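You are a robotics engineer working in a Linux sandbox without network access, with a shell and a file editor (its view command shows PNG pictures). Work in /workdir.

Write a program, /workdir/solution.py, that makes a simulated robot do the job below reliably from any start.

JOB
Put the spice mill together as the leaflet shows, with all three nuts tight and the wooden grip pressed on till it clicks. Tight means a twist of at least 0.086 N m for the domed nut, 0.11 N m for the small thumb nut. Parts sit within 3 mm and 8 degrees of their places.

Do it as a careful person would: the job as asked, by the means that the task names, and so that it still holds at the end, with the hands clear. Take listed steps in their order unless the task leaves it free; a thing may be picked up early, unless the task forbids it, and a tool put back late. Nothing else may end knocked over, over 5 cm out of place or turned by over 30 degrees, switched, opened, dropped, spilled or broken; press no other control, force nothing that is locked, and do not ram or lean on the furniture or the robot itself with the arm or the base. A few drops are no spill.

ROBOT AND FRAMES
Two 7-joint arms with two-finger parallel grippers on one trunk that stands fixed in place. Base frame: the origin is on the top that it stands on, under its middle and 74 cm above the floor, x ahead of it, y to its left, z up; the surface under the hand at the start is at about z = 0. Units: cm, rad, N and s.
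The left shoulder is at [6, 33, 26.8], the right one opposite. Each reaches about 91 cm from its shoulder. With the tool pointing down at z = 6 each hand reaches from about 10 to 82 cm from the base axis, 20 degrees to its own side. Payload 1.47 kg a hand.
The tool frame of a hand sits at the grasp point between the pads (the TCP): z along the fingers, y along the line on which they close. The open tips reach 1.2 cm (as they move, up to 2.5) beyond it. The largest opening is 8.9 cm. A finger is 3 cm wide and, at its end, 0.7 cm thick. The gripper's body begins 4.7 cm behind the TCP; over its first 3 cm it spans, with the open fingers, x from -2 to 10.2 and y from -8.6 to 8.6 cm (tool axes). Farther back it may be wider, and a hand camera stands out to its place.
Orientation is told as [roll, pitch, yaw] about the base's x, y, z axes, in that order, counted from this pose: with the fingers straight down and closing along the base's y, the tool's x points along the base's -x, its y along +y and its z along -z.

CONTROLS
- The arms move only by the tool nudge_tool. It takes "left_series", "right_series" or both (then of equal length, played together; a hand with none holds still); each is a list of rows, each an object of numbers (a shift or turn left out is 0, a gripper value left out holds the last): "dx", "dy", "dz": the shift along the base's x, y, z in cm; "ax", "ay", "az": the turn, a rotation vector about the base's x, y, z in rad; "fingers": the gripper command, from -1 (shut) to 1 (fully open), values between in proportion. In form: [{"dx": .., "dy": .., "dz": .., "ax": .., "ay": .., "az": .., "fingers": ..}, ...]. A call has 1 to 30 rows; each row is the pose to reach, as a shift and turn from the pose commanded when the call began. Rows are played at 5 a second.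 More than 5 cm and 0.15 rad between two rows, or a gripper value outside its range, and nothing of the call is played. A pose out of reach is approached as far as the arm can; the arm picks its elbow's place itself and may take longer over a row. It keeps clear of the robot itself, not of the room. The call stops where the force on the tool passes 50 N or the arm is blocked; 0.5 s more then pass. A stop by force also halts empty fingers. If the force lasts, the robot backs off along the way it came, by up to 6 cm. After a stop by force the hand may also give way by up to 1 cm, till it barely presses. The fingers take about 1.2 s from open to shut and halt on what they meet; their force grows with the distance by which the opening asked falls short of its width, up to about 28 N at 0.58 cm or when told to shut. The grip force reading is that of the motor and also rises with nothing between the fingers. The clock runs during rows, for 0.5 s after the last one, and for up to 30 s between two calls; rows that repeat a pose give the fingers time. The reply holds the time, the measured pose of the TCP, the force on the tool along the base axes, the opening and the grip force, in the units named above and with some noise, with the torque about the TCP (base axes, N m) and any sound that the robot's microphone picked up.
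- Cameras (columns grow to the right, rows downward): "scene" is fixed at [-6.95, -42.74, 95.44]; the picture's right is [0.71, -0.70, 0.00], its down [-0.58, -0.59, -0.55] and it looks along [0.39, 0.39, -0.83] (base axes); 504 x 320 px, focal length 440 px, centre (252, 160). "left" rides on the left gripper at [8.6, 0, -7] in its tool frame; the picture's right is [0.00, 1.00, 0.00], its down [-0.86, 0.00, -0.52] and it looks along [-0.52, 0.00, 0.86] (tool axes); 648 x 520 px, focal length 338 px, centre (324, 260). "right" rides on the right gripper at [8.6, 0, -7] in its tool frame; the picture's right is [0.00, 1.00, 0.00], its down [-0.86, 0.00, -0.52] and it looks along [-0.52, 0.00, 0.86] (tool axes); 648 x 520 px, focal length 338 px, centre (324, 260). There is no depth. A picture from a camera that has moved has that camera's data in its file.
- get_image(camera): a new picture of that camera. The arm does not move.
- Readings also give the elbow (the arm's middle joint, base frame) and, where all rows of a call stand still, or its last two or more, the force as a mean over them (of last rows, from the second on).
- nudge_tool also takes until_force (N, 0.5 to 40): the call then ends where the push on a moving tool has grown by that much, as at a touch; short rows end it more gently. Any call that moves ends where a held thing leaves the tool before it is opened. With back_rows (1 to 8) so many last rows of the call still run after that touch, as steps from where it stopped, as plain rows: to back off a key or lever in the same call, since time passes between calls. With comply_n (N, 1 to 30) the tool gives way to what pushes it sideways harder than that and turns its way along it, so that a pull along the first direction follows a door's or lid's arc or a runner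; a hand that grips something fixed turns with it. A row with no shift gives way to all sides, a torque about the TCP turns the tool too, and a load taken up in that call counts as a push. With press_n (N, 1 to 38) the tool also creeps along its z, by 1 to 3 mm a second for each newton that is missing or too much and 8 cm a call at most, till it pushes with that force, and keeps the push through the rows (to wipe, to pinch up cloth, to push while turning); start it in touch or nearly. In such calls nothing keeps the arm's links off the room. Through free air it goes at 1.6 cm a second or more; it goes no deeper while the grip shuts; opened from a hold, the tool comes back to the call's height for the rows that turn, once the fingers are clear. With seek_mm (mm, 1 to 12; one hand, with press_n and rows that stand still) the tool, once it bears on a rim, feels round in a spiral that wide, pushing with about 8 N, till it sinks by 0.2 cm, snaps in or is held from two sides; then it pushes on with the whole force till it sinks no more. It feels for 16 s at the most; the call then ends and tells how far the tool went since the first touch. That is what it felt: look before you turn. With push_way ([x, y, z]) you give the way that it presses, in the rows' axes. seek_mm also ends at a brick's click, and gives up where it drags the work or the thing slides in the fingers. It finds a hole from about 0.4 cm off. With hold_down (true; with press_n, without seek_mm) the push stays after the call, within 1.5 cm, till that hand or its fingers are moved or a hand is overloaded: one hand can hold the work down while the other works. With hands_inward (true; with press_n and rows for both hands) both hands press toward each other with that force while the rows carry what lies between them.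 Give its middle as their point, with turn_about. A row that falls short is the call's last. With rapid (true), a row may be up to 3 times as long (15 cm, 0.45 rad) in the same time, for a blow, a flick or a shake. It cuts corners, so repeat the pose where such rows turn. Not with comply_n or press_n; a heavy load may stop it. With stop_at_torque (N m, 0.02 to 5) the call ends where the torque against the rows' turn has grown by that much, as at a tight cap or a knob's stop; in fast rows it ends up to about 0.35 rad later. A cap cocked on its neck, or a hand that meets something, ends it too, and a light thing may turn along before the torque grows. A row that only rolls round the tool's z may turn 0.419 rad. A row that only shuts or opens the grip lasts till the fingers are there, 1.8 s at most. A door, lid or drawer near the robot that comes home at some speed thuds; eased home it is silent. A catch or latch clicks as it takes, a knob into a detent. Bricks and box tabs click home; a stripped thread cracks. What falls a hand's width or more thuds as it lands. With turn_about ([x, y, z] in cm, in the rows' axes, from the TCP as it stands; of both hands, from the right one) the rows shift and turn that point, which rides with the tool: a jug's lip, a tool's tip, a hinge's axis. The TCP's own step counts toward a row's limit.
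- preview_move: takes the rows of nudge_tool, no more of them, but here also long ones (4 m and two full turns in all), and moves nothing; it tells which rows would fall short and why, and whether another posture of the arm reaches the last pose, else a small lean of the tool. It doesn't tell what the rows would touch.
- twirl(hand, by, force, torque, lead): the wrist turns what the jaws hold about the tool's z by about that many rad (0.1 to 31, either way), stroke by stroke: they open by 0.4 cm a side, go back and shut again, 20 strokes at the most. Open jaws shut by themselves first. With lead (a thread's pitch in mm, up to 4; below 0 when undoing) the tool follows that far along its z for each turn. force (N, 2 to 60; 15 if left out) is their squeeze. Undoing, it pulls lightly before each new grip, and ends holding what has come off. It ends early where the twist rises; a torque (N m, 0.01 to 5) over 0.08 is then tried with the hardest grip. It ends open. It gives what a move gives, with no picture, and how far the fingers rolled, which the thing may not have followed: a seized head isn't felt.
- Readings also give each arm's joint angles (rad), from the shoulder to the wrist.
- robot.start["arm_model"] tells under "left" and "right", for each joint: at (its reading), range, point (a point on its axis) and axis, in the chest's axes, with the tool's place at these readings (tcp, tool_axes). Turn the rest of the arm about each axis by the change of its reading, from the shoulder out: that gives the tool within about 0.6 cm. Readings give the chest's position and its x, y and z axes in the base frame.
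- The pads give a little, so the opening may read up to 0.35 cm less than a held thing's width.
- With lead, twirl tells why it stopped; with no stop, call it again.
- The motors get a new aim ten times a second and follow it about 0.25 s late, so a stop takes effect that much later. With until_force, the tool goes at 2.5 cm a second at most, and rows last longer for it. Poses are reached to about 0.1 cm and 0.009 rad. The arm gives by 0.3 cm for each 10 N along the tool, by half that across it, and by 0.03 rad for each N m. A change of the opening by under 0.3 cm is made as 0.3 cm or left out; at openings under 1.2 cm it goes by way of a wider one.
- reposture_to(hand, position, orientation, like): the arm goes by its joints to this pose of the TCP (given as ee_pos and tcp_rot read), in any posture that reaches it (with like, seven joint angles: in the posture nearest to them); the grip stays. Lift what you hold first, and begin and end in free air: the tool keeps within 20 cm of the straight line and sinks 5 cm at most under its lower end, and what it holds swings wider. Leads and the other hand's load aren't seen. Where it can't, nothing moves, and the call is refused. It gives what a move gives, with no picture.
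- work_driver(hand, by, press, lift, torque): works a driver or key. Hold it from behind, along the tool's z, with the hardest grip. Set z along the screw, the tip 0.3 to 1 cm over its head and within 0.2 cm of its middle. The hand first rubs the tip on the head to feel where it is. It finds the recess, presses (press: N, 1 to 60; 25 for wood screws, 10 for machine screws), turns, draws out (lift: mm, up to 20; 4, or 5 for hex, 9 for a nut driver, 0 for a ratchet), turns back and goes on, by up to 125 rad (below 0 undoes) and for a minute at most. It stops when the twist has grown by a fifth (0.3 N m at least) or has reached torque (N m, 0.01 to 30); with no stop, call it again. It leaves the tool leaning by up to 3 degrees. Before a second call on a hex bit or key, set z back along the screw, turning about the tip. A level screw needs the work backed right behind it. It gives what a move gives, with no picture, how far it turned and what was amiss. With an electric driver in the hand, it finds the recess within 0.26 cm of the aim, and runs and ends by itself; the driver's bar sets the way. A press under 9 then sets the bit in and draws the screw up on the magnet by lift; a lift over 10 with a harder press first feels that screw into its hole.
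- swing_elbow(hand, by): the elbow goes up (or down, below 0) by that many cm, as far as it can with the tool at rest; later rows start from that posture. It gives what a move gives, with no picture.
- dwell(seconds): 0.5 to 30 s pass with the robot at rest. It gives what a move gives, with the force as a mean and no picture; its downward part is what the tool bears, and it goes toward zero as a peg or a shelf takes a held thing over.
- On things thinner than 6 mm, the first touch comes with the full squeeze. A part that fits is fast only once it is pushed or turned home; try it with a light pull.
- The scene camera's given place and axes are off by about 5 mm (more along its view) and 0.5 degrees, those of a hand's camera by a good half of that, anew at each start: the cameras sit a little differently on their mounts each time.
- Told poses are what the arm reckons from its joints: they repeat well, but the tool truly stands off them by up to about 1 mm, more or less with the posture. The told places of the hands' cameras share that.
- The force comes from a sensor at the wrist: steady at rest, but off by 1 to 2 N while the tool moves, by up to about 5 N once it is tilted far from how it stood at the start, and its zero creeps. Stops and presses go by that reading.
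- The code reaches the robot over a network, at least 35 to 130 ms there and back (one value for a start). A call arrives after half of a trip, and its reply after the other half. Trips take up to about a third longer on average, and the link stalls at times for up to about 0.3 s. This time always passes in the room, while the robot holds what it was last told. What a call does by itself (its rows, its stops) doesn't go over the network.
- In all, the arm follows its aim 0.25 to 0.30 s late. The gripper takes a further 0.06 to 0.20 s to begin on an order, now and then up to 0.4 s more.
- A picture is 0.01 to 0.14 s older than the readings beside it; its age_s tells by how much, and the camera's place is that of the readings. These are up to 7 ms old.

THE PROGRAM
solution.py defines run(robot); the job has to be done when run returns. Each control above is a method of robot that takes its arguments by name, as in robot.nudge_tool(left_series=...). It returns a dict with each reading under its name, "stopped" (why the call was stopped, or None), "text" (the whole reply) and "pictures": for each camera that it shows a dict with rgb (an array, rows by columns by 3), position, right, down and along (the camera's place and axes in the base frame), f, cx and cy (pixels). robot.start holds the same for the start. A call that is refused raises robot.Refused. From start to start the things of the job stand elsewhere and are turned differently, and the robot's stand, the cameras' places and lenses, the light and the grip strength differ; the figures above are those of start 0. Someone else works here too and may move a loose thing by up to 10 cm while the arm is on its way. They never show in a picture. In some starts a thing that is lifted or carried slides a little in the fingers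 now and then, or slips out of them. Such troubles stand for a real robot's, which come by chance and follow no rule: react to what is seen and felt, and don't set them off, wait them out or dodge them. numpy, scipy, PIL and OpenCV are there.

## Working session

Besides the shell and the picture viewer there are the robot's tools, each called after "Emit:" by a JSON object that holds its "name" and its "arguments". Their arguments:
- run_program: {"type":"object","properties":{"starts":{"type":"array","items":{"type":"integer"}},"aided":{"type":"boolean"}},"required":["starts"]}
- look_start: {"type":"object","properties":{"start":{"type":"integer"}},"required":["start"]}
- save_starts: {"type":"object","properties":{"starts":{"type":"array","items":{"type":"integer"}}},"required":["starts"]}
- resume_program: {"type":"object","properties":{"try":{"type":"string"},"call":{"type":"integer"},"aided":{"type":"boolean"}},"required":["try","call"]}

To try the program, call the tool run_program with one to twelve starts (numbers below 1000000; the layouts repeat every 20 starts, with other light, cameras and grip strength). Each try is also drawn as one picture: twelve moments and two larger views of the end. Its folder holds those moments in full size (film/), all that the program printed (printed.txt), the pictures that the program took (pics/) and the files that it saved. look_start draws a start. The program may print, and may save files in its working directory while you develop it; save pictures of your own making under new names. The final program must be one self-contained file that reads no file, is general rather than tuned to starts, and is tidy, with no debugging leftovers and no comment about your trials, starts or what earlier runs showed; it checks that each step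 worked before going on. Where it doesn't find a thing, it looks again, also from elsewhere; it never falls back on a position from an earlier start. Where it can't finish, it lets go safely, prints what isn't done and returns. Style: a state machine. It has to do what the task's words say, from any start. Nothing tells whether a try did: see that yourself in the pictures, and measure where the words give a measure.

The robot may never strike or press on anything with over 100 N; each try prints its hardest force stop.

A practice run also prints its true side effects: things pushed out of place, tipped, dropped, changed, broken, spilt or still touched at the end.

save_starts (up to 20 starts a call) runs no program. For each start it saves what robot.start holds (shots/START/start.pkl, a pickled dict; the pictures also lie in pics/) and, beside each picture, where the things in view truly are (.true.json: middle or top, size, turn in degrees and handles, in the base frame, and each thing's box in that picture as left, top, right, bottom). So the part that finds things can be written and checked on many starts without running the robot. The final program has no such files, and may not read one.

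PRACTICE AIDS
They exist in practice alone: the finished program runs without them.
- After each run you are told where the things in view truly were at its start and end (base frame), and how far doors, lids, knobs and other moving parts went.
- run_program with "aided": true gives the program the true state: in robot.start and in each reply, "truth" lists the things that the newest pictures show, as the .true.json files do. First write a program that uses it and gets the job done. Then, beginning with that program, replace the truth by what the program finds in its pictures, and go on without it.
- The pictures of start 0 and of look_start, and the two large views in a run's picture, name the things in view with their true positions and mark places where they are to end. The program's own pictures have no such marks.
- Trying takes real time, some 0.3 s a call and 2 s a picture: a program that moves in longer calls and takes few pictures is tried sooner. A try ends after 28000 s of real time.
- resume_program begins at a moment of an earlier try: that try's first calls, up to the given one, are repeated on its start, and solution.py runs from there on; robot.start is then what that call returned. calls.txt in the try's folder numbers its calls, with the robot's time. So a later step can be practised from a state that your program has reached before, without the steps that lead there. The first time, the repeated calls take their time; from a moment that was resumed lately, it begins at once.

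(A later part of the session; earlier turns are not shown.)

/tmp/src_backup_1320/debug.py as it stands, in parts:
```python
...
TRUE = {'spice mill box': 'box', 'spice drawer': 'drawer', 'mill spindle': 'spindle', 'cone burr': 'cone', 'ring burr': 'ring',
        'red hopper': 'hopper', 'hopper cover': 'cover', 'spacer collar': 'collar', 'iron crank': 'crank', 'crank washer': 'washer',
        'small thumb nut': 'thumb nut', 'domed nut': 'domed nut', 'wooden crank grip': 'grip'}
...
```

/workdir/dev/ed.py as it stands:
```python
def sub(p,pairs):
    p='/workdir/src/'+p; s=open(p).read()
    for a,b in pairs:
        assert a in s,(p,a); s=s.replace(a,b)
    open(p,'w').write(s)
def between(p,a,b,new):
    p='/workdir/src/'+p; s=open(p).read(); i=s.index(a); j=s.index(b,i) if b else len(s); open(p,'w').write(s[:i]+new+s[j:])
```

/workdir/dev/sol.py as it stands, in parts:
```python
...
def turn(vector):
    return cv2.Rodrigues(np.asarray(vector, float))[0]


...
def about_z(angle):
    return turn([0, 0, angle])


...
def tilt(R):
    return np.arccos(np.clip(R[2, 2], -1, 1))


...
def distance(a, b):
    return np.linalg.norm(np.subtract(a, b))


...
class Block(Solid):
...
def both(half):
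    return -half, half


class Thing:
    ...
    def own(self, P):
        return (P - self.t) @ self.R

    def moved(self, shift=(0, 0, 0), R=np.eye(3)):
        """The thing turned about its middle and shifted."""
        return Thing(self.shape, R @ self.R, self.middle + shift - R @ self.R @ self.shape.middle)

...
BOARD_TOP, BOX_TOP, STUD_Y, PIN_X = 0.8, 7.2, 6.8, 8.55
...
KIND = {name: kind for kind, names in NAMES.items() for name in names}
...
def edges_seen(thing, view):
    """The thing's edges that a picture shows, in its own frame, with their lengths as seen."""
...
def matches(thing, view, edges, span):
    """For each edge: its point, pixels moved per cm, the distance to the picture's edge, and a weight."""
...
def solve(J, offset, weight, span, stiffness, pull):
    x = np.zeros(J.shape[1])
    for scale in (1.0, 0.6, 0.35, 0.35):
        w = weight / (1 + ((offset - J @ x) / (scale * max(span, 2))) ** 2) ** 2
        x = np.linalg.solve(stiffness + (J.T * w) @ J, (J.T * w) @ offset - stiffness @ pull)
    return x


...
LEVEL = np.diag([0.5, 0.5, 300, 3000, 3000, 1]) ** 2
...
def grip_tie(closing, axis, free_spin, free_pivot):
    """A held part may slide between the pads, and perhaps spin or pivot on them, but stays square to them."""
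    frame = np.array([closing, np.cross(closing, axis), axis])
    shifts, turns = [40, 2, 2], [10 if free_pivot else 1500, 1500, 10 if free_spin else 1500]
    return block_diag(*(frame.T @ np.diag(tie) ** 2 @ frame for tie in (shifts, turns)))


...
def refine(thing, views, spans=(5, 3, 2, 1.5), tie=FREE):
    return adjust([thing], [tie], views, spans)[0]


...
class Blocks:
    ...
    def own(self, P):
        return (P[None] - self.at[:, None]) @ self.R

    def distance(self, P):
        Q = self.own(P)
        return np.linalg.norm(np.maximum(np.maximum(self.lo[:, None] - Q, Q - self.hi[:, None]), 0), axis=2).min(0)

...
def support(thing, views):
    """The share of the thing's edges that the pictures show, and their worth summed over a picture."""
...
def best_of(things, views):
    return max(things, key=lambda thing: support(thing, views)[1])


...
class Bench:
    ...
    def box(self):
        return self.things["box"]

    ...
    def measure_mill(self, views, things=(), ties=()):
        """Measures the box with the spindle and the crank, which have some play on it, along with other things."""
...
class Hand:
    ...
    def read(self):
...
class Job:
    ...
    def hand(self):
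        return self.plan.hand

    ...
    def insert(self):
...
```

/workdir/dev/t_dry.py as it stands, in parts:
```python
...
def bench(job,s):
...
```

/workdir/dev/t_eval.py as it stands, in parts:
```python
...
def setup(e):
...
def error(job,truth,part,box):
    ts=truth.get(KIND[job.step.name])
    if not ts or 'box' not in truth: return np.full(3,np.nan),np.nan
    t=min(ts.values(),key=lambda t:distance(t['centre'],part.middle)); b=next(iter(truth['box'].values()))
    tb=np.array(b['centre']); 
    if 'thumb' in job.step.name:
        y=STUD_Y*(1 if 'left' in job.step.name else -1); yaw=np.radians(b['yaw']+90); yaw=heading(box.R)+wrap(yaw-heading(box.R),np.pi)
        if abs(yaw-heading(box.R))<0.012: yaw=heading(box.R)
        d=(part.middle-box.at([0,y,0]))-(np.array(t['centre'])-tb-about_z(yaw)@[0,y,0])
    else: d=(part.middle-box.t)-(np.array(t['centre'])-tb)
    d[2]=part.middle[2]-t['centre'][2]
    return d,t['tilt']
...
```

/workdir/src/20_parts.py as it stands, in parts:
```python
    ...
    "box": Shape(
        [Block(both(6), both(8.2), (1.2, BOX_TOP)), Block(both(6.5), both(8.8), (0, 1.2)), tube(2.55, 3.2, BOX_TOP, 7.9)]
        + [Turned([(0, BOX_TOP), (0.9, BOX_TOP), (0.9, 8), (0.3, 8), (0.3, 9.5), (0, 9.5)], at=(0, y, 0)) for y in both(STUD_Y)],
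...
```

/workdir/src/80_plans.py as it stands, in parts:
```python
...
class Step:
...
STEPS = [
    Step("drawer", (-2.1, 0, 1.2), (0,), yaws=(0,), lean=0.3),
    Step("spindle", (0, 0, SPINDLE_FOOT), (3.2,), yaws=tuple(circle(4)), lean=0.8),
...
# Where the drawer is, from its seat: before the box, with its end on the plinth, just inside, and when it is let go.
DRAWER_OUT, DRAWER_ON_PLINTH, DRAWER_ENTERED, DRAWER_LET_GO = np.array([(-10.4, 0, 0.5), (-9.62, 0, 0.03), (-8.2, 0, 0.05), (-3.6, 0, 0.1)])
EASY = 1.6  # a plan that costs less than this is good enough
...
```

```bash
cd /workdir; export OMP_NUM_THREADS=1 OPENBLAS_NUM_THREADS=1; cat > /tmp/x.py <<'E'
import sys; sys.path.insert(0,'/workdir/dev')
from t_eval import *
rows={}
for i,e in enumerate(D):
    if not e['first'] or e['step'] in('drawer','crank','grip'): continue
    job,views,truth=setup(e); held=job.part; b0=job.bench.box
    if 'box' not in truth or KIND[e['step']] not in truth: continue
    tb=next(iter(truth['box'].values())); t=min(truth[KIND[e['step']]].values(),key=lambda t:distance(t['centre'],held.middle))
    per=[refine(b0,[v],(3,2,1.5),LEVEL).t[:2]-tb['centre'][:2] for v in views]
    job.bench.measure_mill(views)
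    print(e['folder'][9:],e['step'][:9].ljust(9),e['side'][0],'held',(held.middle-t['centre'])[:2],'box before',b0.t[:2]-tb['centre'][:2],'after',job.bench.box.t[:2]-tb['centre'][:2],'per view',*per,'eyes',*[(v.eye-b0.t).round(0) for v in views])
E
python /tmp/x.py
```

```text
20 spindle   l held [-0.04  0.01] box before [0.06 0.02] after [-0.11  0.02] per view [-0.14  0.03] [ 0.1  -0.06] eyes [-4. -8. 31.] [ 19. -16.  29.]
20 cone      l held [0.04 0.05] box before [ 0.17 -0.1 ] after [-0.04 -0.03] per view [-0.14 -0.02] [ 0.18 -0.11] eyes [ 2.  1. 36.] [ 15. -13.  30.]
20 ring      l held [-0.    0.07] box before [ 0.19 -0.02] after [ 0.15 -0.  ] per view [0.21 0.  ] [ 0.19 -0.02] eyes [  0. -12.  27.] [23. -8. 32.]
20 right thu l held [0.06 0.04] box before [-0.06 -0.01] after [-0.09 -0.05] per view [-0.08  0.02] [ 0.   -0.14] eyes [  6. -12.  31.] [-13. -28.  31.]
20 right thu l held [0.03 0.01] box before [-0.05  0.03] after [-0.09 -0.05] per view [-0.08  0.05] [-0.   -0.15] eyes [  6. -12.  31.] [-13. -28.  31.]
20 cover     r held [0.06 0.01] box before [0.12 0.12] after [0.14 0.07] per view [ 0.16 -0.04] [0.1  0.12] eyes [-27.  10.  35.] [ 6.  9. 32.]
20 collar    r held [-0.01  0.05] box before [0.12 0.12] after [0.   0.11] per view [ 0.14 -0.02] [0.07 0.14] eyes [-27.  10.  35.] [ 6.  9. 30.]
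20 washer    r held [0.08 0.09] box before [-0.14  0.04] after [-0.09  0.13] per view [-0.19  0.03] [-0.06  0.21] eyes [22.  8. 32.] [ 1. 12. 27.]
20 domed nut l held [-0.03  0.06] box before [-0.09  0.01] after [-0.11 -0.07] per view [-0.1   0.01] [-0.09 -0.16] eyes [ 5. -7. 32.] [-12. -21.  32.]
23 spindle   l held [-0.08  0.05] box before [-0.1 -0. ] after [-0.13  0.01] per view [-0.12 -0.07] [-0.06  0.08] eyes [ 6. -6. 30.] [-18. -16.  29.]
23 cone      l held [ 0.02 -0.02] box before [-0.1  -0.01] after [-0.06 -0.02] per view [-0.02 -0.02] [-0.13 -0.02] eyes [ 9. -6. 25.] [-18. -15.  32.]
23 ring      l held [-0.   -0.04] box before [-0.05  0.03] after [-0.1   0.04] per view [-0.16  0.05] [-0.02  0.02] eyes [ 6.  9. 26.] [ 10. -18.  30.]
23 hopper    l held [0. 0.] box before [-0.    0.06] after [-0.07 -0.01] per view [-0.13 -0.07] [0.02 0.05] eyes [-3. -8. 32.] [ 18. -15.  29.]
23 cover     r held [-0.02 -0.01] box before [-0.07  0.07] after [-0.13 -0.01] per view [-0.21 -0.12] [-0.06  0.07] eyes [-4. 22. 32.] [10.  4. 31.]
23 washer    l held [0.06 0.01] box before [-0.01 -0.04] after [-0.05 -0.08] per view [-0.09 -0.11] [ 0.05 -0.01] eyes [-1. -9. 30.] [ 17. -14.  25.]
23 domed nut l held [ 0.1  -0.03] box before [-0.12 -0.05] after [-0.1  -0.08] per view [-0.11 -0.05] [-0.12 -0.03] eyes [ 5. -7. 31.] [-18. -16.  32.]
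25 spindle   l held [-0.08  0.07] box before [-0.05 -0.13] after [-0.11 -0.15] per view [-0.12 -0.13] [-0.02 -0.13] eyes [ 7. -5. 31.] [-12. -21.  29.]
25 cone      l held [-0.1  -0.05] box before [-0.01 -0.15] after [-0.02 -0.14] per view [-0.06 -0.16] [ 0.01 -0.15] eyes [12. -0. 25.] [ -3. -20.  30.]
25 ring      l held [-0.02 -0.04] box before [ 0.12 -0.14] after [ 0.09 -0.16] per view [ 0.16 -0.25] [ 0.12 -0.14] eyes [ -7. -10.  26.] [ 18. -15.  32.]
25 hopper    l held [0.07 0.04] box before [ 0.14 -0.14] after [ 0.08 -0.12] per view [-0.02 -0.17] [ 0.14 -0.09] eyes [-5. -7. 33.] [ 18. -15.  29.]
25 left thum r held [-0.01  0.03] box before [-0.03 -0.14] after [-0.06 -0.13] per view [-0.15 -0.17] [ 0.01 -0.13] eyes [18. 22. 23.] [-7. 11. 31.]
25 right thu l held [ 0.18 -0.1 ] box before [-0.12 -0.16] after [-0.18 -0.19] per view [-0.14 -0.15] [-0.09 -0.17] eyes [  7. -12.  31.] [-12. -28.  31.]
27 spindle   l held [-0.05 -0.04] box before [-0.19 -0.06] after [-0.22 -0.04] per view [-0.2  -0.09] [-0.25  0.06] eyes [-3. -8. 30.] [ 19. -15.  22.]
27 cone      l held [-0.02  0.15] box before [-0.19 -0.16] after [-0.15 -0.16] per view [-0.13 -0.18] [-0.31 -0.19] eyes [  5. -10.  26.] [-21. -18.  35.]
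27 ring      l held [-0.09  0.08] box before [-0.19 -0.15] after [-0.15 -0.16] per view [-0.12 -0.18] [-0.31 -0.19] eyes [  3. -11.  26.] [-21. -18.  35.]
29 cone      l held [-0.06  0.06] box before [-0.07  0.01] after [-0.04  0.02] per view [-0.   -0.01] [-0.11  0.06] eyes [-3. -0. 35.] [ -4. -20.  30.]
29 ring      l held [-0.01  0.05] box before [-0.08  0.03] after [-0.03  0.02] per view [0.03 0.02] [-0.1   0.03] eyes [10. -5. 26.] [ -4. -23.  32.]
29 hopper    l held [-0.03  0.05] box before [-0.09  0.02] after [-0.13  0.03] per view [-0.07  0.02] [-0.11  0.02] eyes [ 4.  8. 33.] [ 18. -15.  29.]
29 left thum r held [-0.05  0.02] box before [-0.1   0.09] after [-0.11  0.08] per view [-0.11  0.06] [-0.06  0.09] eyes [11. 27. 23.] [-8. 11. 31.]
29 right thu l held [0.1  0.04] box before [0.   0.09] after [-0.03  0.07] per view [0.03 0.09] [-0.03  0.08] eyes [  9. -10.  30.] [ -3. -30.  23.]
29 cover     r held [ 0.02 -0.02] box before [-0.05 -0.02] after [-0.06 -0.02] per view [-0.05 -0.07] [-0.06  0.06] eyes [17. 13. 25.] [-0.  9. 31.]
30 spindle   l held [-0.12  0.1 ] box before [-0.21  0.01] after [-0.19  0.05] per view [-0.24  0.03] [-0.19 -0.05] eyes [ 5. -7. 31.] [-18. -16.  30.]
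30 cone      l held [-0.04  0.01] box before [-0.04 -0.21] after [-0.14 -0.05] per view [-0.19  0.01] [-0.01 -0.23] eyes [ 1.  3. 36.] [ 17. -14.  26.]
30 ring      l held [0.04 0.06] box before [-0.07 -0.21] after [-0.2  -0.17] per view [-0.27 -0.24] [-0.07 -0.21] eyes [ -5. -11.  27.] [ 18. -15.  33.]
30 hopper    l held [-0.09 -0.04] box before [-0.23 -0.08] after [-0.21  0.01] per view [-0.24  0.02] [-0.23 -0.11] eyes [ 7. -6. 34.] [-19. -16.  37.]
30 left thum r held [ 0.   -0.02] box before [-0.2  -0.07] after [-0.21 -0.06] per view [-0.21 -0.04] [-0.17 -0.1 ] eyes [19. 22. 24.] [-6. 12. 31.]
30 right thu l held [-0.19  0.06] box before [-0.15  0.06] after [-0.15 -0.03] per view [-0.07  0.05] [-0.21 -0.2 ] eyes [  6. -12.  31.] [ -5. -31.  32.]
33 spindle   l held [ 0.1  -0.05] box before [-0.05 -0.15] after [-0.11 -0.16] per view [-0.06 -0.16] [-0.03 -0.07] eyes [ 8. -3. 30.] [ -4. -23.  29.]
33 cone      l held [-0.08  0.02] box before [-0.06 -0.11] after [-0.15 -0.1 ] per view [-0.06 -0.11] [-0.05 -0.1 ] eyes [ 7. -9. 26.] [-18. -15.  32.]
33 ring      l held [-0.03  0.05] box before [-0.08 -0.11] after [-0.09 -0.11] per view [-0.09 -0.1 ] [-0.06 -0.11] eyes [11. -4. 26.] [ -4. -23.  32.]
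33 hopper    l held [-0.02 -0.09] box before [0.12 0.02] after [-0.02 -0.07] per view [-0.11 -0.17] [0.11 0.02] eyes [-2.  8. 33.] [21. -8. 29.]
33 left thum r held [ 0.07 -0.03] box before [-0.18 -0.03] after [-0.18 -0.03] per view [-0.19 -0.13] [-0.18  0.  ] eyes [11. 27. 23.] [-9. 10. 30.]
34 cone      l held [0.1  0.01] box before [-0.17 -0.05] after [-0.17  0.02] per view [-0.15  0.1 ] [-0.24 -0.12] eyes [  6. -10.  26.] [-22. -18.  34.]
34 ring      l held [-0.03  0.07] box before [-0.19 -0.05] after [-0.16  0.  ] per view [-0.14  0.06] [-0.26 -0.12] eyes [  6. -10.  27.] [-22. -18.  34.]
34 hopper    l held [0.05 0.11] box before [-0.21 -0.04] after [-0.18  0.03] per view [-0.15  0.08] [-0.26 -0.12] eyes [ 3. -8. 34.] [-19. -15.  28.]
34 right thu l held [-0.06 -0.01] box before [-0.14  0.01] after [-0.15 -0.03] per view [-0.14  0.03] [-0.15 -0.13] eyes [  8. -11.  31.] [ -4. -31.  31.]
34 cover     r held [-0.13 -0.03] box before [-0.05  0.08] after [-0.08  0.05] per view [-0.07  0.1 ] [-0.04  0.01] eyes [-12.  21.  32.] [ 9.  6. 31.]
34 collar    r held [ 0.01 -0.02] box before [-0.1   0.16] after [-0.07  0.13] per view [-0.    0.18] [-0.11  0.12] eyes [21.  7. 26.] [-1. 13. 25.]
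34 washer    r held [0.03 0.02] box before [-0.04  0.19] after [-0.03  0.12] per view [0.01 0.21] [-0.08  0.1 ] eyes [22.  8. 32.] [-1. 12. 27.]
36 spindle   l held [-0.14 -0.04] box before [-0.09 -0.1 ] after [-0.14 -0.09] per view [-0.15 -0.06] [-0.08 -0.15] eyes [ 8.  3. 31.] [  4. -24.  29.]
36 cone      l held [0.   0.03] box before [-0.18 -0.17] after [-0.16 -0.2 ] per view [-0.18  0.11] [-0.19 -0.24] eyes [ 6. -9. 26.] [ -5. -30.  28.]
37 spindle   l held [-0.02  0.06] box before [-0.09  0.01] after [-0.13 -0.03] per view [-0.08  0.03] [-0.11 -0.14] eyes [ 9. -1. 31.] [ -5. -24.  29.]
37 cone      l held [-0.04 -0.11] box before [ 0.   -0.17] after [-0.07 -0.05] per view [-0.11  0.01] [ 0.04 -0.19] eyes [ 1.  3. 36.] [ 17. -14.  26.]
37 ring      r held [-0.03  0.07] box before [-0.11  0.07] after [-0.11  0.04] per view [-0.08  0.09] [-0.13  0.02] eyes [17. 15. 26.] [-4. 11. 26.]
37 left thum r held [-0.03 -0.04] box before [-0.12 -0.04] after [-0.16 -0.01] per view [-0.1   0.02] [-0.13 -0.05] eyes [13. 28. 24.] [-6. 13. 31.]
```

```bash
cd /workdir; export OMP_NUM_THREADS=1 OPENBLAS_NUM_THREADS=1; cat > /tmp/x.py <<'E'
import sys; sys.path.insert(0,'/workdir/dev')
from t_eval import *
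G={}; ims=[]
for i,e in enumerate(D):
    if not e['first'] or e['step'] in('drawer','crank','grip'): continue
    job,views,truth=setup(e)
    if 'box' not in truth: continue
    tb=next(iter(truth['box'].values()))
    b=refine(job.bench.box,views,(3,2,1.5),LEVEL); b=Thing(b.shape,b.R,[*tb['centre'][:2],0])
    for v in views:
        M=matches(b,v,edges_seen(b,v),4); P=b.own(M[:,:3]); g=M[:,3:6]@b.R
        for p,gg,o,w in zip(P,g,M[:,6],M[:,7]):
            r=np.hypot(p[0],p[1]); rs=np.hypot(p[0],abs(p[1])-STUD_Y)
            if r<3.4 and p[2]>7: k=f'ring r{r:.1f} z{p[2]:.1f}' if min(abs(r-3.2),abs(r-2.55),abs(r-.65))<.02 and min(abs(p[2]-7.2),abs(p[2]-7.9))<.01 else None
            elif rs<1: k=f'stud r{rs:.1f}'
            elif abs(abs(p[0])-6)<.01 and abs(abs(p[1])-8.2)<.01: k=f'vert {np.sign(p[0])}'
            elif min(abs(abs(p[0])-6),abs(abs(p[0])-6.5))<.01 and min(abs(p[2]-z) for z in (0,1.2,7.2,4.6))<.01: k=f'x{p[0]:.1f} z{p[2]:.1f}'
            elif min(abs(abs(p[1])-8.2),abs(abs(p[1])-8.8))<.01 and min(abs(p[2]-z) for z in (0,1.2,7.2))<.01: k=f'y{p[1]:.1f} z{p[2]:.1f}'
            else: k=None
            if k: G.setdefault(k,[]).append([*gg,o,w])
for k in sorted(G):
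    A=np.array(G[k]); cols=[0,2] if k[0]=='x' else [1,2] if k[0]=='y' else [0,1,2]
    x=solve(A[:,cols],A[:,3],A[:,4],3,np.eye(len(cols))*30,np.zeros(len(cols)))
    x1=solve(A[:,cols[:-1]],A[:,3],A[:,4],3,np.eye(len(cols)-1)*30,np.zeros(len(cols)-1))
    print(k.ljust(18),len(A),round(A[:,4].sum()),cols,x,'level',x1)
E
python /tmp/x.py
```

```text
ring r0.6 z7.2     139 129 [0, 1, 2] [-0.1  -0.02 -0.03] level [-0.1  -0.03]
ring r0.7 z7.2     130 122 [0, 1, 2] [-0.12 -0.05  0.02] level [-0.12 -0.04]
ring r2.5 z7.2     543 417 [0, 1, 2] [-0.04 -0.03 -0.05] level [-0.03 -0.04]
ring r2.5 z7.9     1068 951 [0, 1, 2] [-0.07  0.   -0.08] level [-0.07 -0.02]
ring r2.6 z7.2     340 262 [0, 1, 2] [-0.03 -0.01 -0.11] level [-0.01 -0.05]
ring r2.6 z7.9     668 580 [0, 1, 2] [-0.08  0.01 -0.08] level [-0.07 -0.02]
ring r3.2 z7.2     1502 1119 [0, 1, 2] [-0.08  0.02 -0.07] level [-0.07 -0.  ]
ring r3.2 z7.9     3060 2470 [0, 1, 2] [-0.07 -0.01 -0.01] level [-0.07 -0.01]
stud r0.3          3290 1585 [0, 1, 2] [-0.07 -0.   -0.05] level [-0.07 -0.01]
stud r0.9          2865 2504 [0, 1, 2] [-0.08 -0.02 -0.06] level [-0.08 -0.03]
vert -1.0          1237 1065 [0, 1, 2] [-0.11  0.    0.  ] level [-0.11  0.  ]
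vert 1.0           1175 1023 [0, 1, 2] [-0.09 -0.01 -0.  ] level [-0.09 -0.01]
x-6.0 z1.2         721 414 [0, 2] [ 0.03 -0.39] level [-0.05]
x-6.0 z4.6         466 541 [0, 2] [-0.13  0.3 ] level [-0.06]
x-6.0 z7.2         3644 3440 [0, 2] [-0.14 -0.08] level [-0.11]
x-6.5 z-0.0        434 505 [0, 2] [0.   0.15] level [0.03]
x-6.5 z0.0         608 678 [0, 2] [0.06 0.08] level [0.09]
x-6.5 z1.2         1343 957 [0, 2] [-0.02 -0.25] level [-0.04]
x6.0 z1.2          1139 656 [0, 2] [-0.08 -0.22] level [-0.05]
x6.0 z7.2          3591 3360 [0, 2] [-0.07 -0.05] level [-0.07]
x6.5 z-0.0         607 777 [0, 2] [-0.05  0.07] level [-0.05]
x6.5 z0.0          448 541 [0, 2] [-0.04 -0.2 ] level [-0.01]
x6.5 z1.2          1578 1464 [0, 2] [-0.01 -0.23] level [-0.01]
y-8.2 z1.2         1041 758 [1, 2] [-0.03 -0.12] level [-0.07]
y-8.2 z7.2         2280 2188 [1, 2] [-0.05 -0.11] level [-0.04]
y-8.8 z-0.0        671 900 [1, 2] [0.02 0.15] level [0.06]
y-8.8 z0.0         339 454 [1, 2] [0.05 0.09] level [0.08]
y-8.8 z1.2         1445 1362 [1, 2] [-0.01 -0.22] level [-0.04]
y8.2 z1.2          399 266 [1, 2] [-0.04  0.01] level [-0.05]
y8.2 z7.2          2387 2804 [1, 2] [ 0.01 -0.07] level [-0.02]
y8.8 z-0.0         260 334 [1, 2] [-0.04 -0.06] level [-0.02]
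y8.8 z0.0          126 147 [1, 2] [0.05 0.16] level [0.02]
y8.8 z1.2          663 644 [1, 2] [-0.02 -0.13] level [-0.01]
```

```bash
cd /workdir; export OMP_NUM_THREADS=1 OPENBLAS_NUM_THREADS=1; cat > /tmp/x.py <<'E'
import sys; sys.path.insert(0,'/workdir/dev')
from t_eval import *
G={}
for e in D:
    if not e['first']: continue
    tr={}
    for t in e['truth']: tr.setdefault(TRUE.get(t['name']),[]).append(t)
    if 'box' not in tr: continue
    b=tr['box'][0]
    for n in e['snap']['fitted']:
        for t in tr.get(KIND[n],[]):
            d=np.subtract(t['centre'],b['centre'])[:2]@about_z(np.radians(b['yaw']+90))[:2,:2]
            if np.abs(d[0])<3 and abs(d[1])<8: G.setdefault(KIND[n],{}).setdefault(e['folder'][9:],[]).append([d[0],abs(d[1]) if 'nut' in n else d[1]])
for k,v in G.items(): print(k,np.mean([np.mean(x,0) for x in v.values()],0),{f:tuple(np.mean(x,0).round(2).tolist()) for f,x in v.items()})
E
python /tmp/x.py
```

```text
drawer [-2.11 -0.01] {'20': (-2.1, -0.07), '23': (-2.11, 0.02), '25': (-2.1, 0.03), '27': (-2.1, 0.0), '29': (-2.11, -0.08), '30': (-2.12, 0.04), '33': (-2.12, -0.0), '34': (-2.11, 0.02), '36': (-2.1, -0.03), '37': (-2.14, -0.05)}
spindle [-0.1  -0.02] {'20': (-0.09, -0.03), '23': (-0.09, -0.09), '25': (-0.1, -0.0), '27': (-0.15, 0.0), '29': (-0.13, -0.01), '30': (-0.08, 0.02), '33': (-0.1, 0.01), '34': (-0.05, 0.0), '36': (-0.1, -0.1), '37': (-0.1, 0.0)}
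cone [-0.09 -0.01] {'20': (-0.09, -0.01), '23': (-0.1, -0.02), '25': (-0.07, -0.0), '27': (-0.1, 0.0), '29': (-0.14, 0.01), '30': (-0.07, 0.0), '33': (-0.1, 0.01), '34': (-0.04, 0.0), '37': (-0.09, -0.05)}
ring [-0.1  -0.02] {'20': (-0.1, -0.01), '23': (-0.1, -0.01), '25': (-0.13, -0.0), '29': (-0.08, -0.02), '30': (-0.07, -0.0), '33': (-0.21, -0.02), '34': (0.0, 0.0), '37': (-0.09, -0.11)}
hopper [-0.09 -0.04] {'20': (-0.09, -0.11), '23': (0.01, -0.1), '25': (-0.15, -0.0), '29': (-0.14, -0.09), '30': (-0.04, -0.11), '33': (-0.09, 0.11), '34': (-0.02, -0.02), '37': (-0.2, -0.02)}
thumb nut [-0.1   6.83] {'20': (-0.1, 6.83), '23': (-0.15, 6.84), '25': (-0.2, 6.8), '29': (-0.13, 6.8), '30': (0.01, 6.88), '34': (-0.05, 6.79)}
cover [-0.1  -0.04] {'20': (-0.12, -0.05), '23': (-0.09, -0.13), '34': (-0.09, 0.08)}
collar [-0.08 -0.1 ] {'20': (-0.14, -0.11), '23': (-0.03, -0.15), '34': (-0.05, -0.04)}
crank [-0.03 -4.43] {'20': (-0.05, -4.45), '23': (0.01, -4.52), '34': (-0.05, -4.32)}
washer [-0.1  -0.29] {'20': (-0.13, -0.21), '23': (-0.06, -0.36)}
domed nut [-0.12  0.26] {'20': (-0.18, 0.22), '23': (-0.07, 0.31)}
```

```bash
cd /workdir; export OMP_NUM_THREADS=1 OPENBLAS_NUM_THREADS=1; python - <<'E'
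import sys; sys.path.insert(0,'dev')
from ed import *
sub('20_parts.py',[("Block(both(6.5), both(8.8), (0, 1.2))","Block((-6.4, 6.6), both(8.8), (0, 1.2))")])
sub('80_plans.py',[('Step("drawer", (-2.1, 0, 1.2)','Step("drawer", (-2, 0, 1.2)'),
 ("np.array([(-10.4, 0, 0.5), (-9.62, 0, 0.03), (-8.2, 0, 0.05), (-3.6, 0, 0.1)])","np.array([(-10.5, 0, 0.5), (-9.7, 0, 0.03), (-8.3, 0, 0.05), (-3.7, 0, 0.1)])")])
s=open('dev/t_eval.py').read()
s=s.replace("tb=np.array(b['centre']); ","tb=np.array(b['centre'])-0.1*box.R[:,0]")
open('dev/t_eval.py','w').write(s)
E
grep -n "middle" src/*.py | grep -i "box" | head
cat > /tmp/x.py <<'E'
import sys; sys.path.insert(0,'/workdir/dev')
from t_eval import *
k,m=int(sys.argv[1]),2; folders=sorted({e['folder'] for e in D})[k::m]; out={}
for i,e in enumerate(D):
    if e['folder'] not in folders: continue
    job,views,truth=setup(e); hand=job.hand; kind=KIND[e['step']]; held=job.part
    job.bench.measure_mill(views)
    firm, loose = (grip_tie(hand.R[:, 1], held.R[:, 2], kind in ("hopper", "ring", "spindle"), free) for free in (False, True))
    H={'held':held,'near':refine(held,views,(3,2,1.5),firm),'near2':refine(held,views,(2,1.5,1.5),firm)}
    slides = [*product((-0.4, 0, 0.4), [0], (-0.4, 0, 0.4, 0.8))]
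    H['slid']=best_of([refine(held.moved(hand.R @ slide), views, (3, 2, 1.5), firm) for slide in slides], views)
    pivots = [turn(angle * hand.R[:, 1]) for angle in (0, *both(0.15), *both(0.3))]
    H['piv']=best_of([refine(s.moved(R=R), views, (4, 3, 2, 1.5), loose) for R in pivots for s in (held,)], views)
    out[i]={n:(*error(job,truth,t,job.bench.box),np.degrees(tilt(t.R)),*support(t,views),[support(t,[v])[0] for v in views]) for n,t in H.items()}
pickle.dump(out,open(f'/tmp/h{k}.pkl','wb'))
E
(python /tmp/x.py 0 & python /tmp/x.py 1; wait)
cat > /tmp/y.py <<'E'
import pickle,sys,numpy as np
np.set_printoptions(precision=2,suppress=True,linewidth=200)
D=pickle.load(open('/tmp/meas_a.pkl','rb'))+pickle.load(open('/tmp/meas_b.pkl','rb'))
R={**pickle.load(open('/tmp/h0.pkl','rb')),**pickle.load(open('/tmp/h1.pkl','rb'))}
h=lambda d:np.hypot(*d[:2]); by={}
for i in sorted(R):
    e,r=D[i],R[i]; by.setdefault(e['step'].replace('left ','').replace('right ',''),[]).append([h(v[0]) for v in r.values()])
    if max(h(r[n][0]) for n in('held','near','slid'))>0.22 and not (e['folder'][9:]=='27' and i>100 and i<113) and not 200<i<209:
        print(i,e['folder'][9:],e['step'][:7],e['stage'],'tt',r['held'][1],' | '.join(f"{h(v[0]):.2f} z{v[0][2]:.1f} {v[2]:.0f}° "+'/'.join(f'{s:.2f}' for s in v[5]) for n,v in r.items() if n!='near2'))
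for k,v in by.items():
    v=np.array(v); print(f'{k:10s}',len(v),'median',np.nanmedian(v,0),'p90',np.nanpercentile(v,90,axis=0))
E
python /tmp/y.py
```

```text
src/20_parts.py:2:# Each has its origin under its middle; the box's x points to its back.
src/90_job.py:160:        shift = [0, np.clip(self.bench.middle[1] - box.t[1], -3, 3), 0]
0 20 drawer 0 tt 0 0.36 z0.0 0° 0.33/0.71 | 0.37 z-0.0 0° 0.36/0.69 | 0.37 z-0.0 0° 0.36/0.69 | 0.36 z0.0 0° 0.35/0.70
1 20 drawer 0 tt 0 0.36 z-0.0 0° 0.36/0.56 | 0.38 z-0.1 0° 0.36/0.65 | 0.41 z-0.3 0° 0.34/0.68 | 0.39 z-0.1 1° 0.42/0.66
8 20 ring 0 tt 1 0.25 z-0.0 0° 0.50/0.68 | 0.24 z-0.0 0° 0.44/0.68 | 0.24 z-0.0 0° 0.44/0.68 | 0.25 z0.0 3° 0.60/0.59
12 20 ring 1 tt 4 0.36 z-0.0 3° 0.38/0.37 | 0.62 z0.1 3° 0.40/0.38 | 0.20 z-0.1 3° 0.45/0.62 | 0.65 z0.1 3° 0.38/0.41
13 20 ring 1 tt 3 0.32 z0.0 3° 0.39/0.44 | 0.26 z-0.0 3° 0.43/0.57 | 0.28 z0.0 3° 0.48/0.58 | 0.26 z-0.0 3° 0.44/0.56
14 20 right t 0 tt 1 0.12 z0.0 0° 0.34/0.00 | 0.14 z0.0 0° 0.47/0.00 | 0.30 z-0.2 0° 0.48/0.00 | 0.16 z-0.0 1° 0.48/0.00
15 20 right t 0 tt 1 0.06 z-0.0 0° 0.18/0.00 | 0.14 z-0.1 0° 0.41/0.00 | 0.23 z-0.2 0° 0.42/0.00 | 0.13 z-0.1 1° 0.41/0.00
16 20 right t 0 tt 1 0.06 z-0.0 0° 0.28/0.00 | 0.15 z0.2 0° 0.42/0.00 | 0.23 z-0.2 0° 0.50/0.00 | 0.19 z-0.1 3° 0.49/0.00
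17 20 right t 0 tt 1 0.08 z-0.0 0° 0.18/0.00 | 0.07 z0.1 0° 0.37/0.00 | 0.28 z-0.2 0° 0.42/0.00 | 0.14 z-0.0 0° 0.43/0.00
18 20 right t 0 tt 1 0.12 z-0.0 0° 0.23/0.00 | 0.19 z-0.0 0° 0.39/0.00 | 0.31 z-0.2 0° 0.40/0.00 | 0.21 z-0.1 1° 0.41/0.00
19 20 right t 0 tt 1 0.13 z0.0 0° 0.25/0.00 | 0.15 z0.0 0° 0.34/0.00 | 0.38 z-0.2 0° 0.46/0.00 | 0.13 z0.2 3° 0.41/0.00
20 20 right t 0 tt 1 0.13 z-0.1 0° 0.17/0.00 | 0.17 z-0.1 0° 0.34/0.00 | 0.31 z-0.3 0° 0.38/0.00 | 0.17 z-0.1 0° 0.37/0.00
21 20 right t 0 tt 1 0.07 z0.0 0° 0.25/0.00 | 0.07 z0.1 0° 0.45/0.00 | 0.49 z-0.4 0° 0.47/0.00 | 0.21 z-0.1 2° 0.59/0.00
22 20 right t 0 tt 1 0.11 z0.0 0° 0.16/0.00 | 0.09 z0.1 0° 0.31/0.00 | 0.39 z-0.4 0° 0.32/0.00 | 0.13 z-0.0 1° 0.33/0.00
23 20 right t 0 tt 1 0.07 z0.0 0° 0.26/0.00 | 0.19 z-0.0 0° 0.38/0.00 | 0.34 z-0.2 0° 0.39/0.00 | 0.26 z-0.1 2° 0.43/0.00
24 20 right t 0 tt 3 0.11 z-0.1 0° 0.24/0.00 | 0.07 z-0.0 0° 0.39/0.00 | 0.30 z-0.4 0° 0.46/0.00 | 0.11 z-0.1 0° 0.47/0.00
32 20 washer 0 tt 0 0.08 z-0.0 0° 0.00/0.61 | 0.35 z-0.1 0° 0.00/0.81 | 0.44 z-0.1 0° 0.00/0.82 | 0.20 z-0.0 1° 0.00/0.81
33 20 washer 0 tt 0 0.01 z-0.1 0° 0.00/0.45 | 0.29 z-0.1 0° 0.00/0.74 | 0.41 z-0.2 0° 0.00/0.75 | 0.15 z-0.1 1° 0.00/0.74
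59 23 washer 0 tt 0 0.10 z0.0 0° 0.45/0.76 | 0.11 z-0.1 0° 0.86/0.70 | 0.61 z-0.5 0° 0.71/0.00 | 0.08 z-0.1 1° 0.86/0.69
65 25 drawer 0 tt 0 0.30 z-0.0 0° 0.34/0.67 | 0.31 z-0.0 0° 0.35/0.67 | 0.31 z-0.0 0° 0.35/0.67 | 0.28 z0.0 1° 0.34/0.66
66 25 drawer 0 tt 0 0.36 z0.0 0° 0.36/0.68 | 0.37 z0.0 0° 0.38/0.68 | 0.37 z0.0 0° 0.38/0.68 | 0.37 z0.0 0° 0.38/0.68
67 25 drawer 0 tt 0 0.37 z-0.0 0° 0.38/0.64 | 0.43 z0.0 0° 0.39/0.65 | 0.43 z0.0 0° 0.39/0.65 | 0.43 z0.0 0° 0.40/0.66
68 25 drawer 0 tt 0 0.22 z-0.0 0° 0.41/0.67 | 0.21 z-0.0 0° 0.42/0.67 | 0.13 z-0.0 0° 0.40/0.70 | 0.21 z-0.0 0° 0.42/0.67
69 25 spindle 0 tt 1 0.23 z-0.1 0° 0.33/0.72 | 0.22 z0.0 0° 0.28/0.74 | 0.22 z0.0 0° 0.28/0.74 | 0.13 z0.1 1° 0.40/0.72
71 25 spindle 0 tt 1 0.15 z0.0 0° 0.44/0.59 | 0.11 z0.1 0° 0.50/0.61 | 0.39 z-0.3 0° 0.64/0.45 | 0.09 z0.2 1° 0.58/0.61
74 25 cone 0 tt 4 0.24 z0.1 4° 0.60/0.45 | 0.26 z0.1 4° 0.60/0.41 | 0.26 z0.1 4° 0.60/0.41 | 0.26 z0.1 10° 0.46/0.69
75 25 ring 0 tt 0 0.21 z-0.1 0° 0.56/0.68 | 0.24 z-0.1 0° 0.57/0.69 | 0.24 z-0.1 0° 0.57/0.69 | 0.24 z-0.1 0° 0.57/0.69
76 25 ring 0 tt 0 0.22 z-0.1 0° 0.59/0.59 | 0.23 z-0.1 0° 0.62/0.67 | 0.23 z-0.1 0° 0.62/0.67 | 0.23 z-0.1 0° 0.63/0.67
77 25 ring 1 tt 1 0.24 z-0.0 0° 0.48/0.41 | 0.18 z-0.1 0° 0.54/0.57 | 0.20 z-0.1 0° 0.60/0.59 | 0.18 z-0.0 1° 0.68/0.61
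82 25 right t 0 tt 1 0.28 z-0.1 0° 0.18/0.00 | 0.24 z-0.1 0° 0.16/0.00 | 0.40 z-0.2 0° 0.29/0.00 | 0.25 z0.0 20° 0.30/0.00
83 25 right t 0 tt 1 0.20 z-0.0 0° 0.17/0.00 | 0.19 z-0.1 0° 0.16/0.00 | 0.55 z-1.0 0° 0.29/0.00 | 0.21 z-0.2 12° 0.31/0.00
88 27 cone 0 tt 0 0.31 z-0.0 0° 0.66/0.73 | 0.17 z0.0 0° 0.72/0.77 | 0.17 z0.0 0° 0.72/0.77 | 0.17 z0.0 0° 0.73/0.77
90 27 ring 0 tt 3 0.25 z0.3 0° 0.21/0.19 | 0.03 z0.3 0° 0.23/0.28 | 0.02 z-0.0 0° 0.50/0.63 | 0.05 z0.2 15° 0.39/0.47
91 27 ring 0 tt 2 0.27 z0.2 1° 0.15/0.18 | 0.22 z0.2 1° 0.16/0.19 | 0.03 z0.0 1° 0.58/0.59 | 0.03 z0.3 14° 0.47/0.41
92 27 ring 1 tt 2 0.35 z0.3 1° 0.21/0.21 | 0.42 z0.2 1° 0.23/0.21 | 0.10 z0.0 1° 0.58/0.59 | 0.20 z0.3 16° 0.39/0.37
93 27 ring 1 tt 1 0.26 z0.3 1° 0.20/0.22 | 0.37 z0.2 1° 0.24/0.21 | 0.07 z0.0 1° 0.60/0.62 | 0.09 z0.3 9° 0.54/0.52
94 27 ring 1 tt 1 0.26 z0.3 1° 0.19/0.22 | 0.25 z0.2 1° 0.22/0.26 | 0.07 z-0.0 1° 0.60/0.63 | 0.10 z0.2 7° 0.55/0.58
95 27 ring 1 tt 4 0.33 z0.2 1° 0.21/0.17 | 0.22 z0.2 1° 0.26/0.23 | 0.04 z-0.0 1° 0.55/0.63 | 0.04 z0.3 7° 0.50/0.46
96 27 ring 1 tt 4 0.38 z0.3 1° 0.20/0.16 | 0.38 z0.2 1° 0.25/0.16 | 0.04 z0.1 1° 0.57/0.54 | 0.05 z0.3 3° 0.52/0.47
97 27 ring 1 tt 11 0.36 z0.2 1° 0.42/0.29 | 0.20 z0.2 1° 0.44/0.46 | 0.12 z0.2 1° 0.45/0.56 | 0.13 z0.3 3° 0.57/0.53
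98 27 ring 1 tt 8 0.36 z0.2 3° 0.35/0.31 | 0.14 z0.3 3° 0.43/0.39 | 0.13 z0.3 3° 0.43/0.51 | 0.16 z0.3 4° 0.50/0.51
99 27 ring 1 tt 8 0.42 z0.2 3° 0.35/0.31 | 0.13 z0.3 3° 0.40/0.44 | 0.10 z0.3 3° 0.45/0.52 | 0.08 z0.3 4° 0.49/0.54
100 27 ring 1 tt 9 0.37 z0.1 3° 0.35/0.43 | 0.22 z0.2 3° 0.37/0.48 | 0.22 z0.2 3° 0.37/0.48 | 0.08 z0.1 5° 0.48/0.56
120 29 hopper 0 tt 0 0.05 z-0.0 0° 0.32/0.50 | 0.06 z-0.1 0° 0.33/0.49 | 0.23 z0.3 0° 0.39/0.33 | 0.07 z0.1 1° 0.41/0.49
139 30 drawer 0 tt 0 0.11 z-0.0 0° 0.38/0.52 | 0.12 z-0.1 0° 0.38/0.56 | 0.50 z-0.3 0° 0.31/0.66 | 0.15 z-0.1 1° 0.33/0.67
140 30 drawer 0 tt 0 0.05 z0.0 0° 0.32/0.54 | 0.02 z0.0 0° 0.32/0.61 | 0.44 z-0.2 0° 0.33/0.65 | 0.13 z-0.1 1° 0.35/0.70
141 30 drawer 0 tt 0 0.13 z-0.1 0° 0.33/0.52 | 0.11 z-0.1 0° 0.34/0.61 | 0.49 z-0.3 0° 0.32/0.65 | 0.20 z-0.2 1° 0.36/0.69
148 30 ring 0 tt 0 0.25 z-0.1 0° 0.42/0.51 | 0.09 z0.0 0° 0.48/0.62 | 0.09 z0.0 0° 0.48/0.62 | 0.09 z0.0 0° 0.50/0.64
174 34 drawer 0 tt 0 0.16 z-0.1 0° 0.33/0.69 | 0.18 z-0.1 0° 0.27/0.72 | 0.47 z-0.2 0° 0.35/0.64 | 0.17 z-0.1 1° 0.32/0.72
192 34 washer 0 tt 0 0.11 z-0.0 0° 0.00/0.20 | 0.30 z0.0 0° 0.00/0.78 | 0.30 z0.0 0° 0.00/0.78 | 0.20 z0.1 0° 0.00/0.77
193 34 washer 0 tt 0 0.11 z-0.0 0° 0.00/0.21 | 0.26 z0.0 0° 0.00/0.72 | 0.48 z-0.1 0° 0.00/0.73 | 0.18 z0.1 1° 0.00/0.73
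194 34 washer 0 tt 0 0.12 z-0.1 0° 0.00/0.20 | 0.34 z-0.0 0° 0.00/0.76 | 0.45 z-0.1 0° 0.00/0.77 | 0.20 z0.0 0° 0.00/0.78
195 34 washer 0 tt 6 0.07 z-0.1 0° 0.00/0.35 | 0.07 z0.0 0° 0.00/0.52 | 0.46 z0.2 0° 0.00/0.56 | 0.05 z0.1 4° 0.00/0.68
196 34 washer 0 tt 1 0.09 z0.0 5° 0.00/0.46 | 0.08 z-0.0 5° 0.00/0.56 | 0.54 z0.3 5° 0.00/0.67 | 0.09 z0.0 1° 0.00/0.73
197 34 washer 0 tt 2 0.09 z-0.0 4° 0.00/0.40 | 0.04 z0.1 4° 0.00/0.42 | 0.80 z-0.1 4° 0.00/0.58 | 0.12 z-0.1 8° 0.00/0.46
198 34 washer 0 tt 1 0.14 z0.0 5° 0.00/0.36 | 0.11 z0.1 5° 0.00/0.44 | 0.84 z-0.1 5° 0.00/0.56 | 0.06 z0.2 1° 0.00/0.71
199 34 washer 0 tt 1 0.10 z-0.1 5° 0.00/0.38 | 0.08 z0.0 5° 0.00/0.42 | 0.76 z-0.1 5° 0.00/0.54 | 0.12 z0.1 1° 0.00/0.64
200 34 washer 0 tt 2 0.12 z-0.1 5° 0.00/0.38 | 0.04 z0.0 5° 0.00/0.52 | 0.80 z-0.2 5° 0.00/0.65 | 0.04 z0.1 0° 0.00/0.77
209 34 washer 0 tt 2 0.14 z-0.1 4° 0.00/0.31 | 0.17 z-0.0 4° 0.00/0.45 | 0.85 z-0.1 4° 0.00/0.55 | 0.25 z-0.2 10° 0.00/0.45
216 36 cone 0 tt 1 0.23 z0.3 0° 0.71/0.35 | 0.23 z0.3 0° 0.70/0.34 | 0.50 z0.2 0° 0.77/0.29 | 0.22 z0.3 1° 0.73/0.34
228 37 left th 0 tt 0 0.11 z-0.1 0° 0.00/0.54 | 0.12 z-0.0 0° 0.00/0.64 | 0.29 z0.3 0° 0.00/0.64 | 0.11 z-0.0 2° 0.00/0.65
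229 38 drawer 0 tt 1 0.22 z0.2 0° 0.42/0.49 | 0.24 z0.2 0° 0.47/0.47 | 0.10 z-0.0 0° 0.47/0.75 | 0.24 z0.1 1° 0.47/0.53
230 38 drawer 0 tt 1 0.24 z0.1 0° 0.43/0.55 | 0.26 z0.1 0° 0.51/0.56 | 0.19 z-0.2 0° 0.46/0.77 | 0.26 z0.1 2° 0.52/0.66
231 38 drawer 0 tt 2 0.20 z0.2 2° 0.43/0.55 | 0.24 z0.1 2° 0.48/0.57 | 0.12 z-0.1 2° 0.40/0.80 | 0.23 z0.1 4° 0.47/0.71
drawer     27 median [0.16 0.15 0.15 0.15 0.16] p90 [0.36 0.37 0.37 0.46 0.37]
spindle    24 median [0.09 0.07 0.07 0.07 0.08] p90 [0.15 0.13 0.14 0.17 0.13]
cone       20 median [0.12 0.08 0.07 0.09 0.09] p90 [0.23 0.18 0.19 0.18 0.17]
ring       54 median [0.24 0.14 0.16 0.11 0.11] p90 [0.42 0.39 0.41 0.27 0.32]
thumb nut  29 median [0.11 0.1  0.1  0.15 0.12] p90 [0.16 0.19 0.19 0.4  0.21]
cover      19 median [0.1  0.07 0.06 0.07 0.07] p90 [0.14 0.12 0.13 0.12 0.12]
collar     4 median [0.11 0.03 0.03 0.07 0.03] p90 [0.16 0.05 0.04 0.12 0.05]
crank      10 median [0.05 0.05 0.05 0.05 0.06] p90 [0.1  0.07 0.07 0.07 0.09]
washer     23 median [0.11 0.12 0.12 0.61 0.15] p90 [0.14 0.3  0.26 0.89 0.24]
domed nut  6 median [0.14 0.12 0.11 0.12 0.11] p90 [0.14 0.15 0.15 0.15 0.14]
grip       5 median [0.1  0.06 0.06 0.06 0.07] p90 [0.12 0.06 0.09 0.06 0.1 ]
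hopper     11 median [0.11 0.1  0.11 0.11 0.1 ] p90 [0.17 0.15 0.17 0.17 0.16]
```

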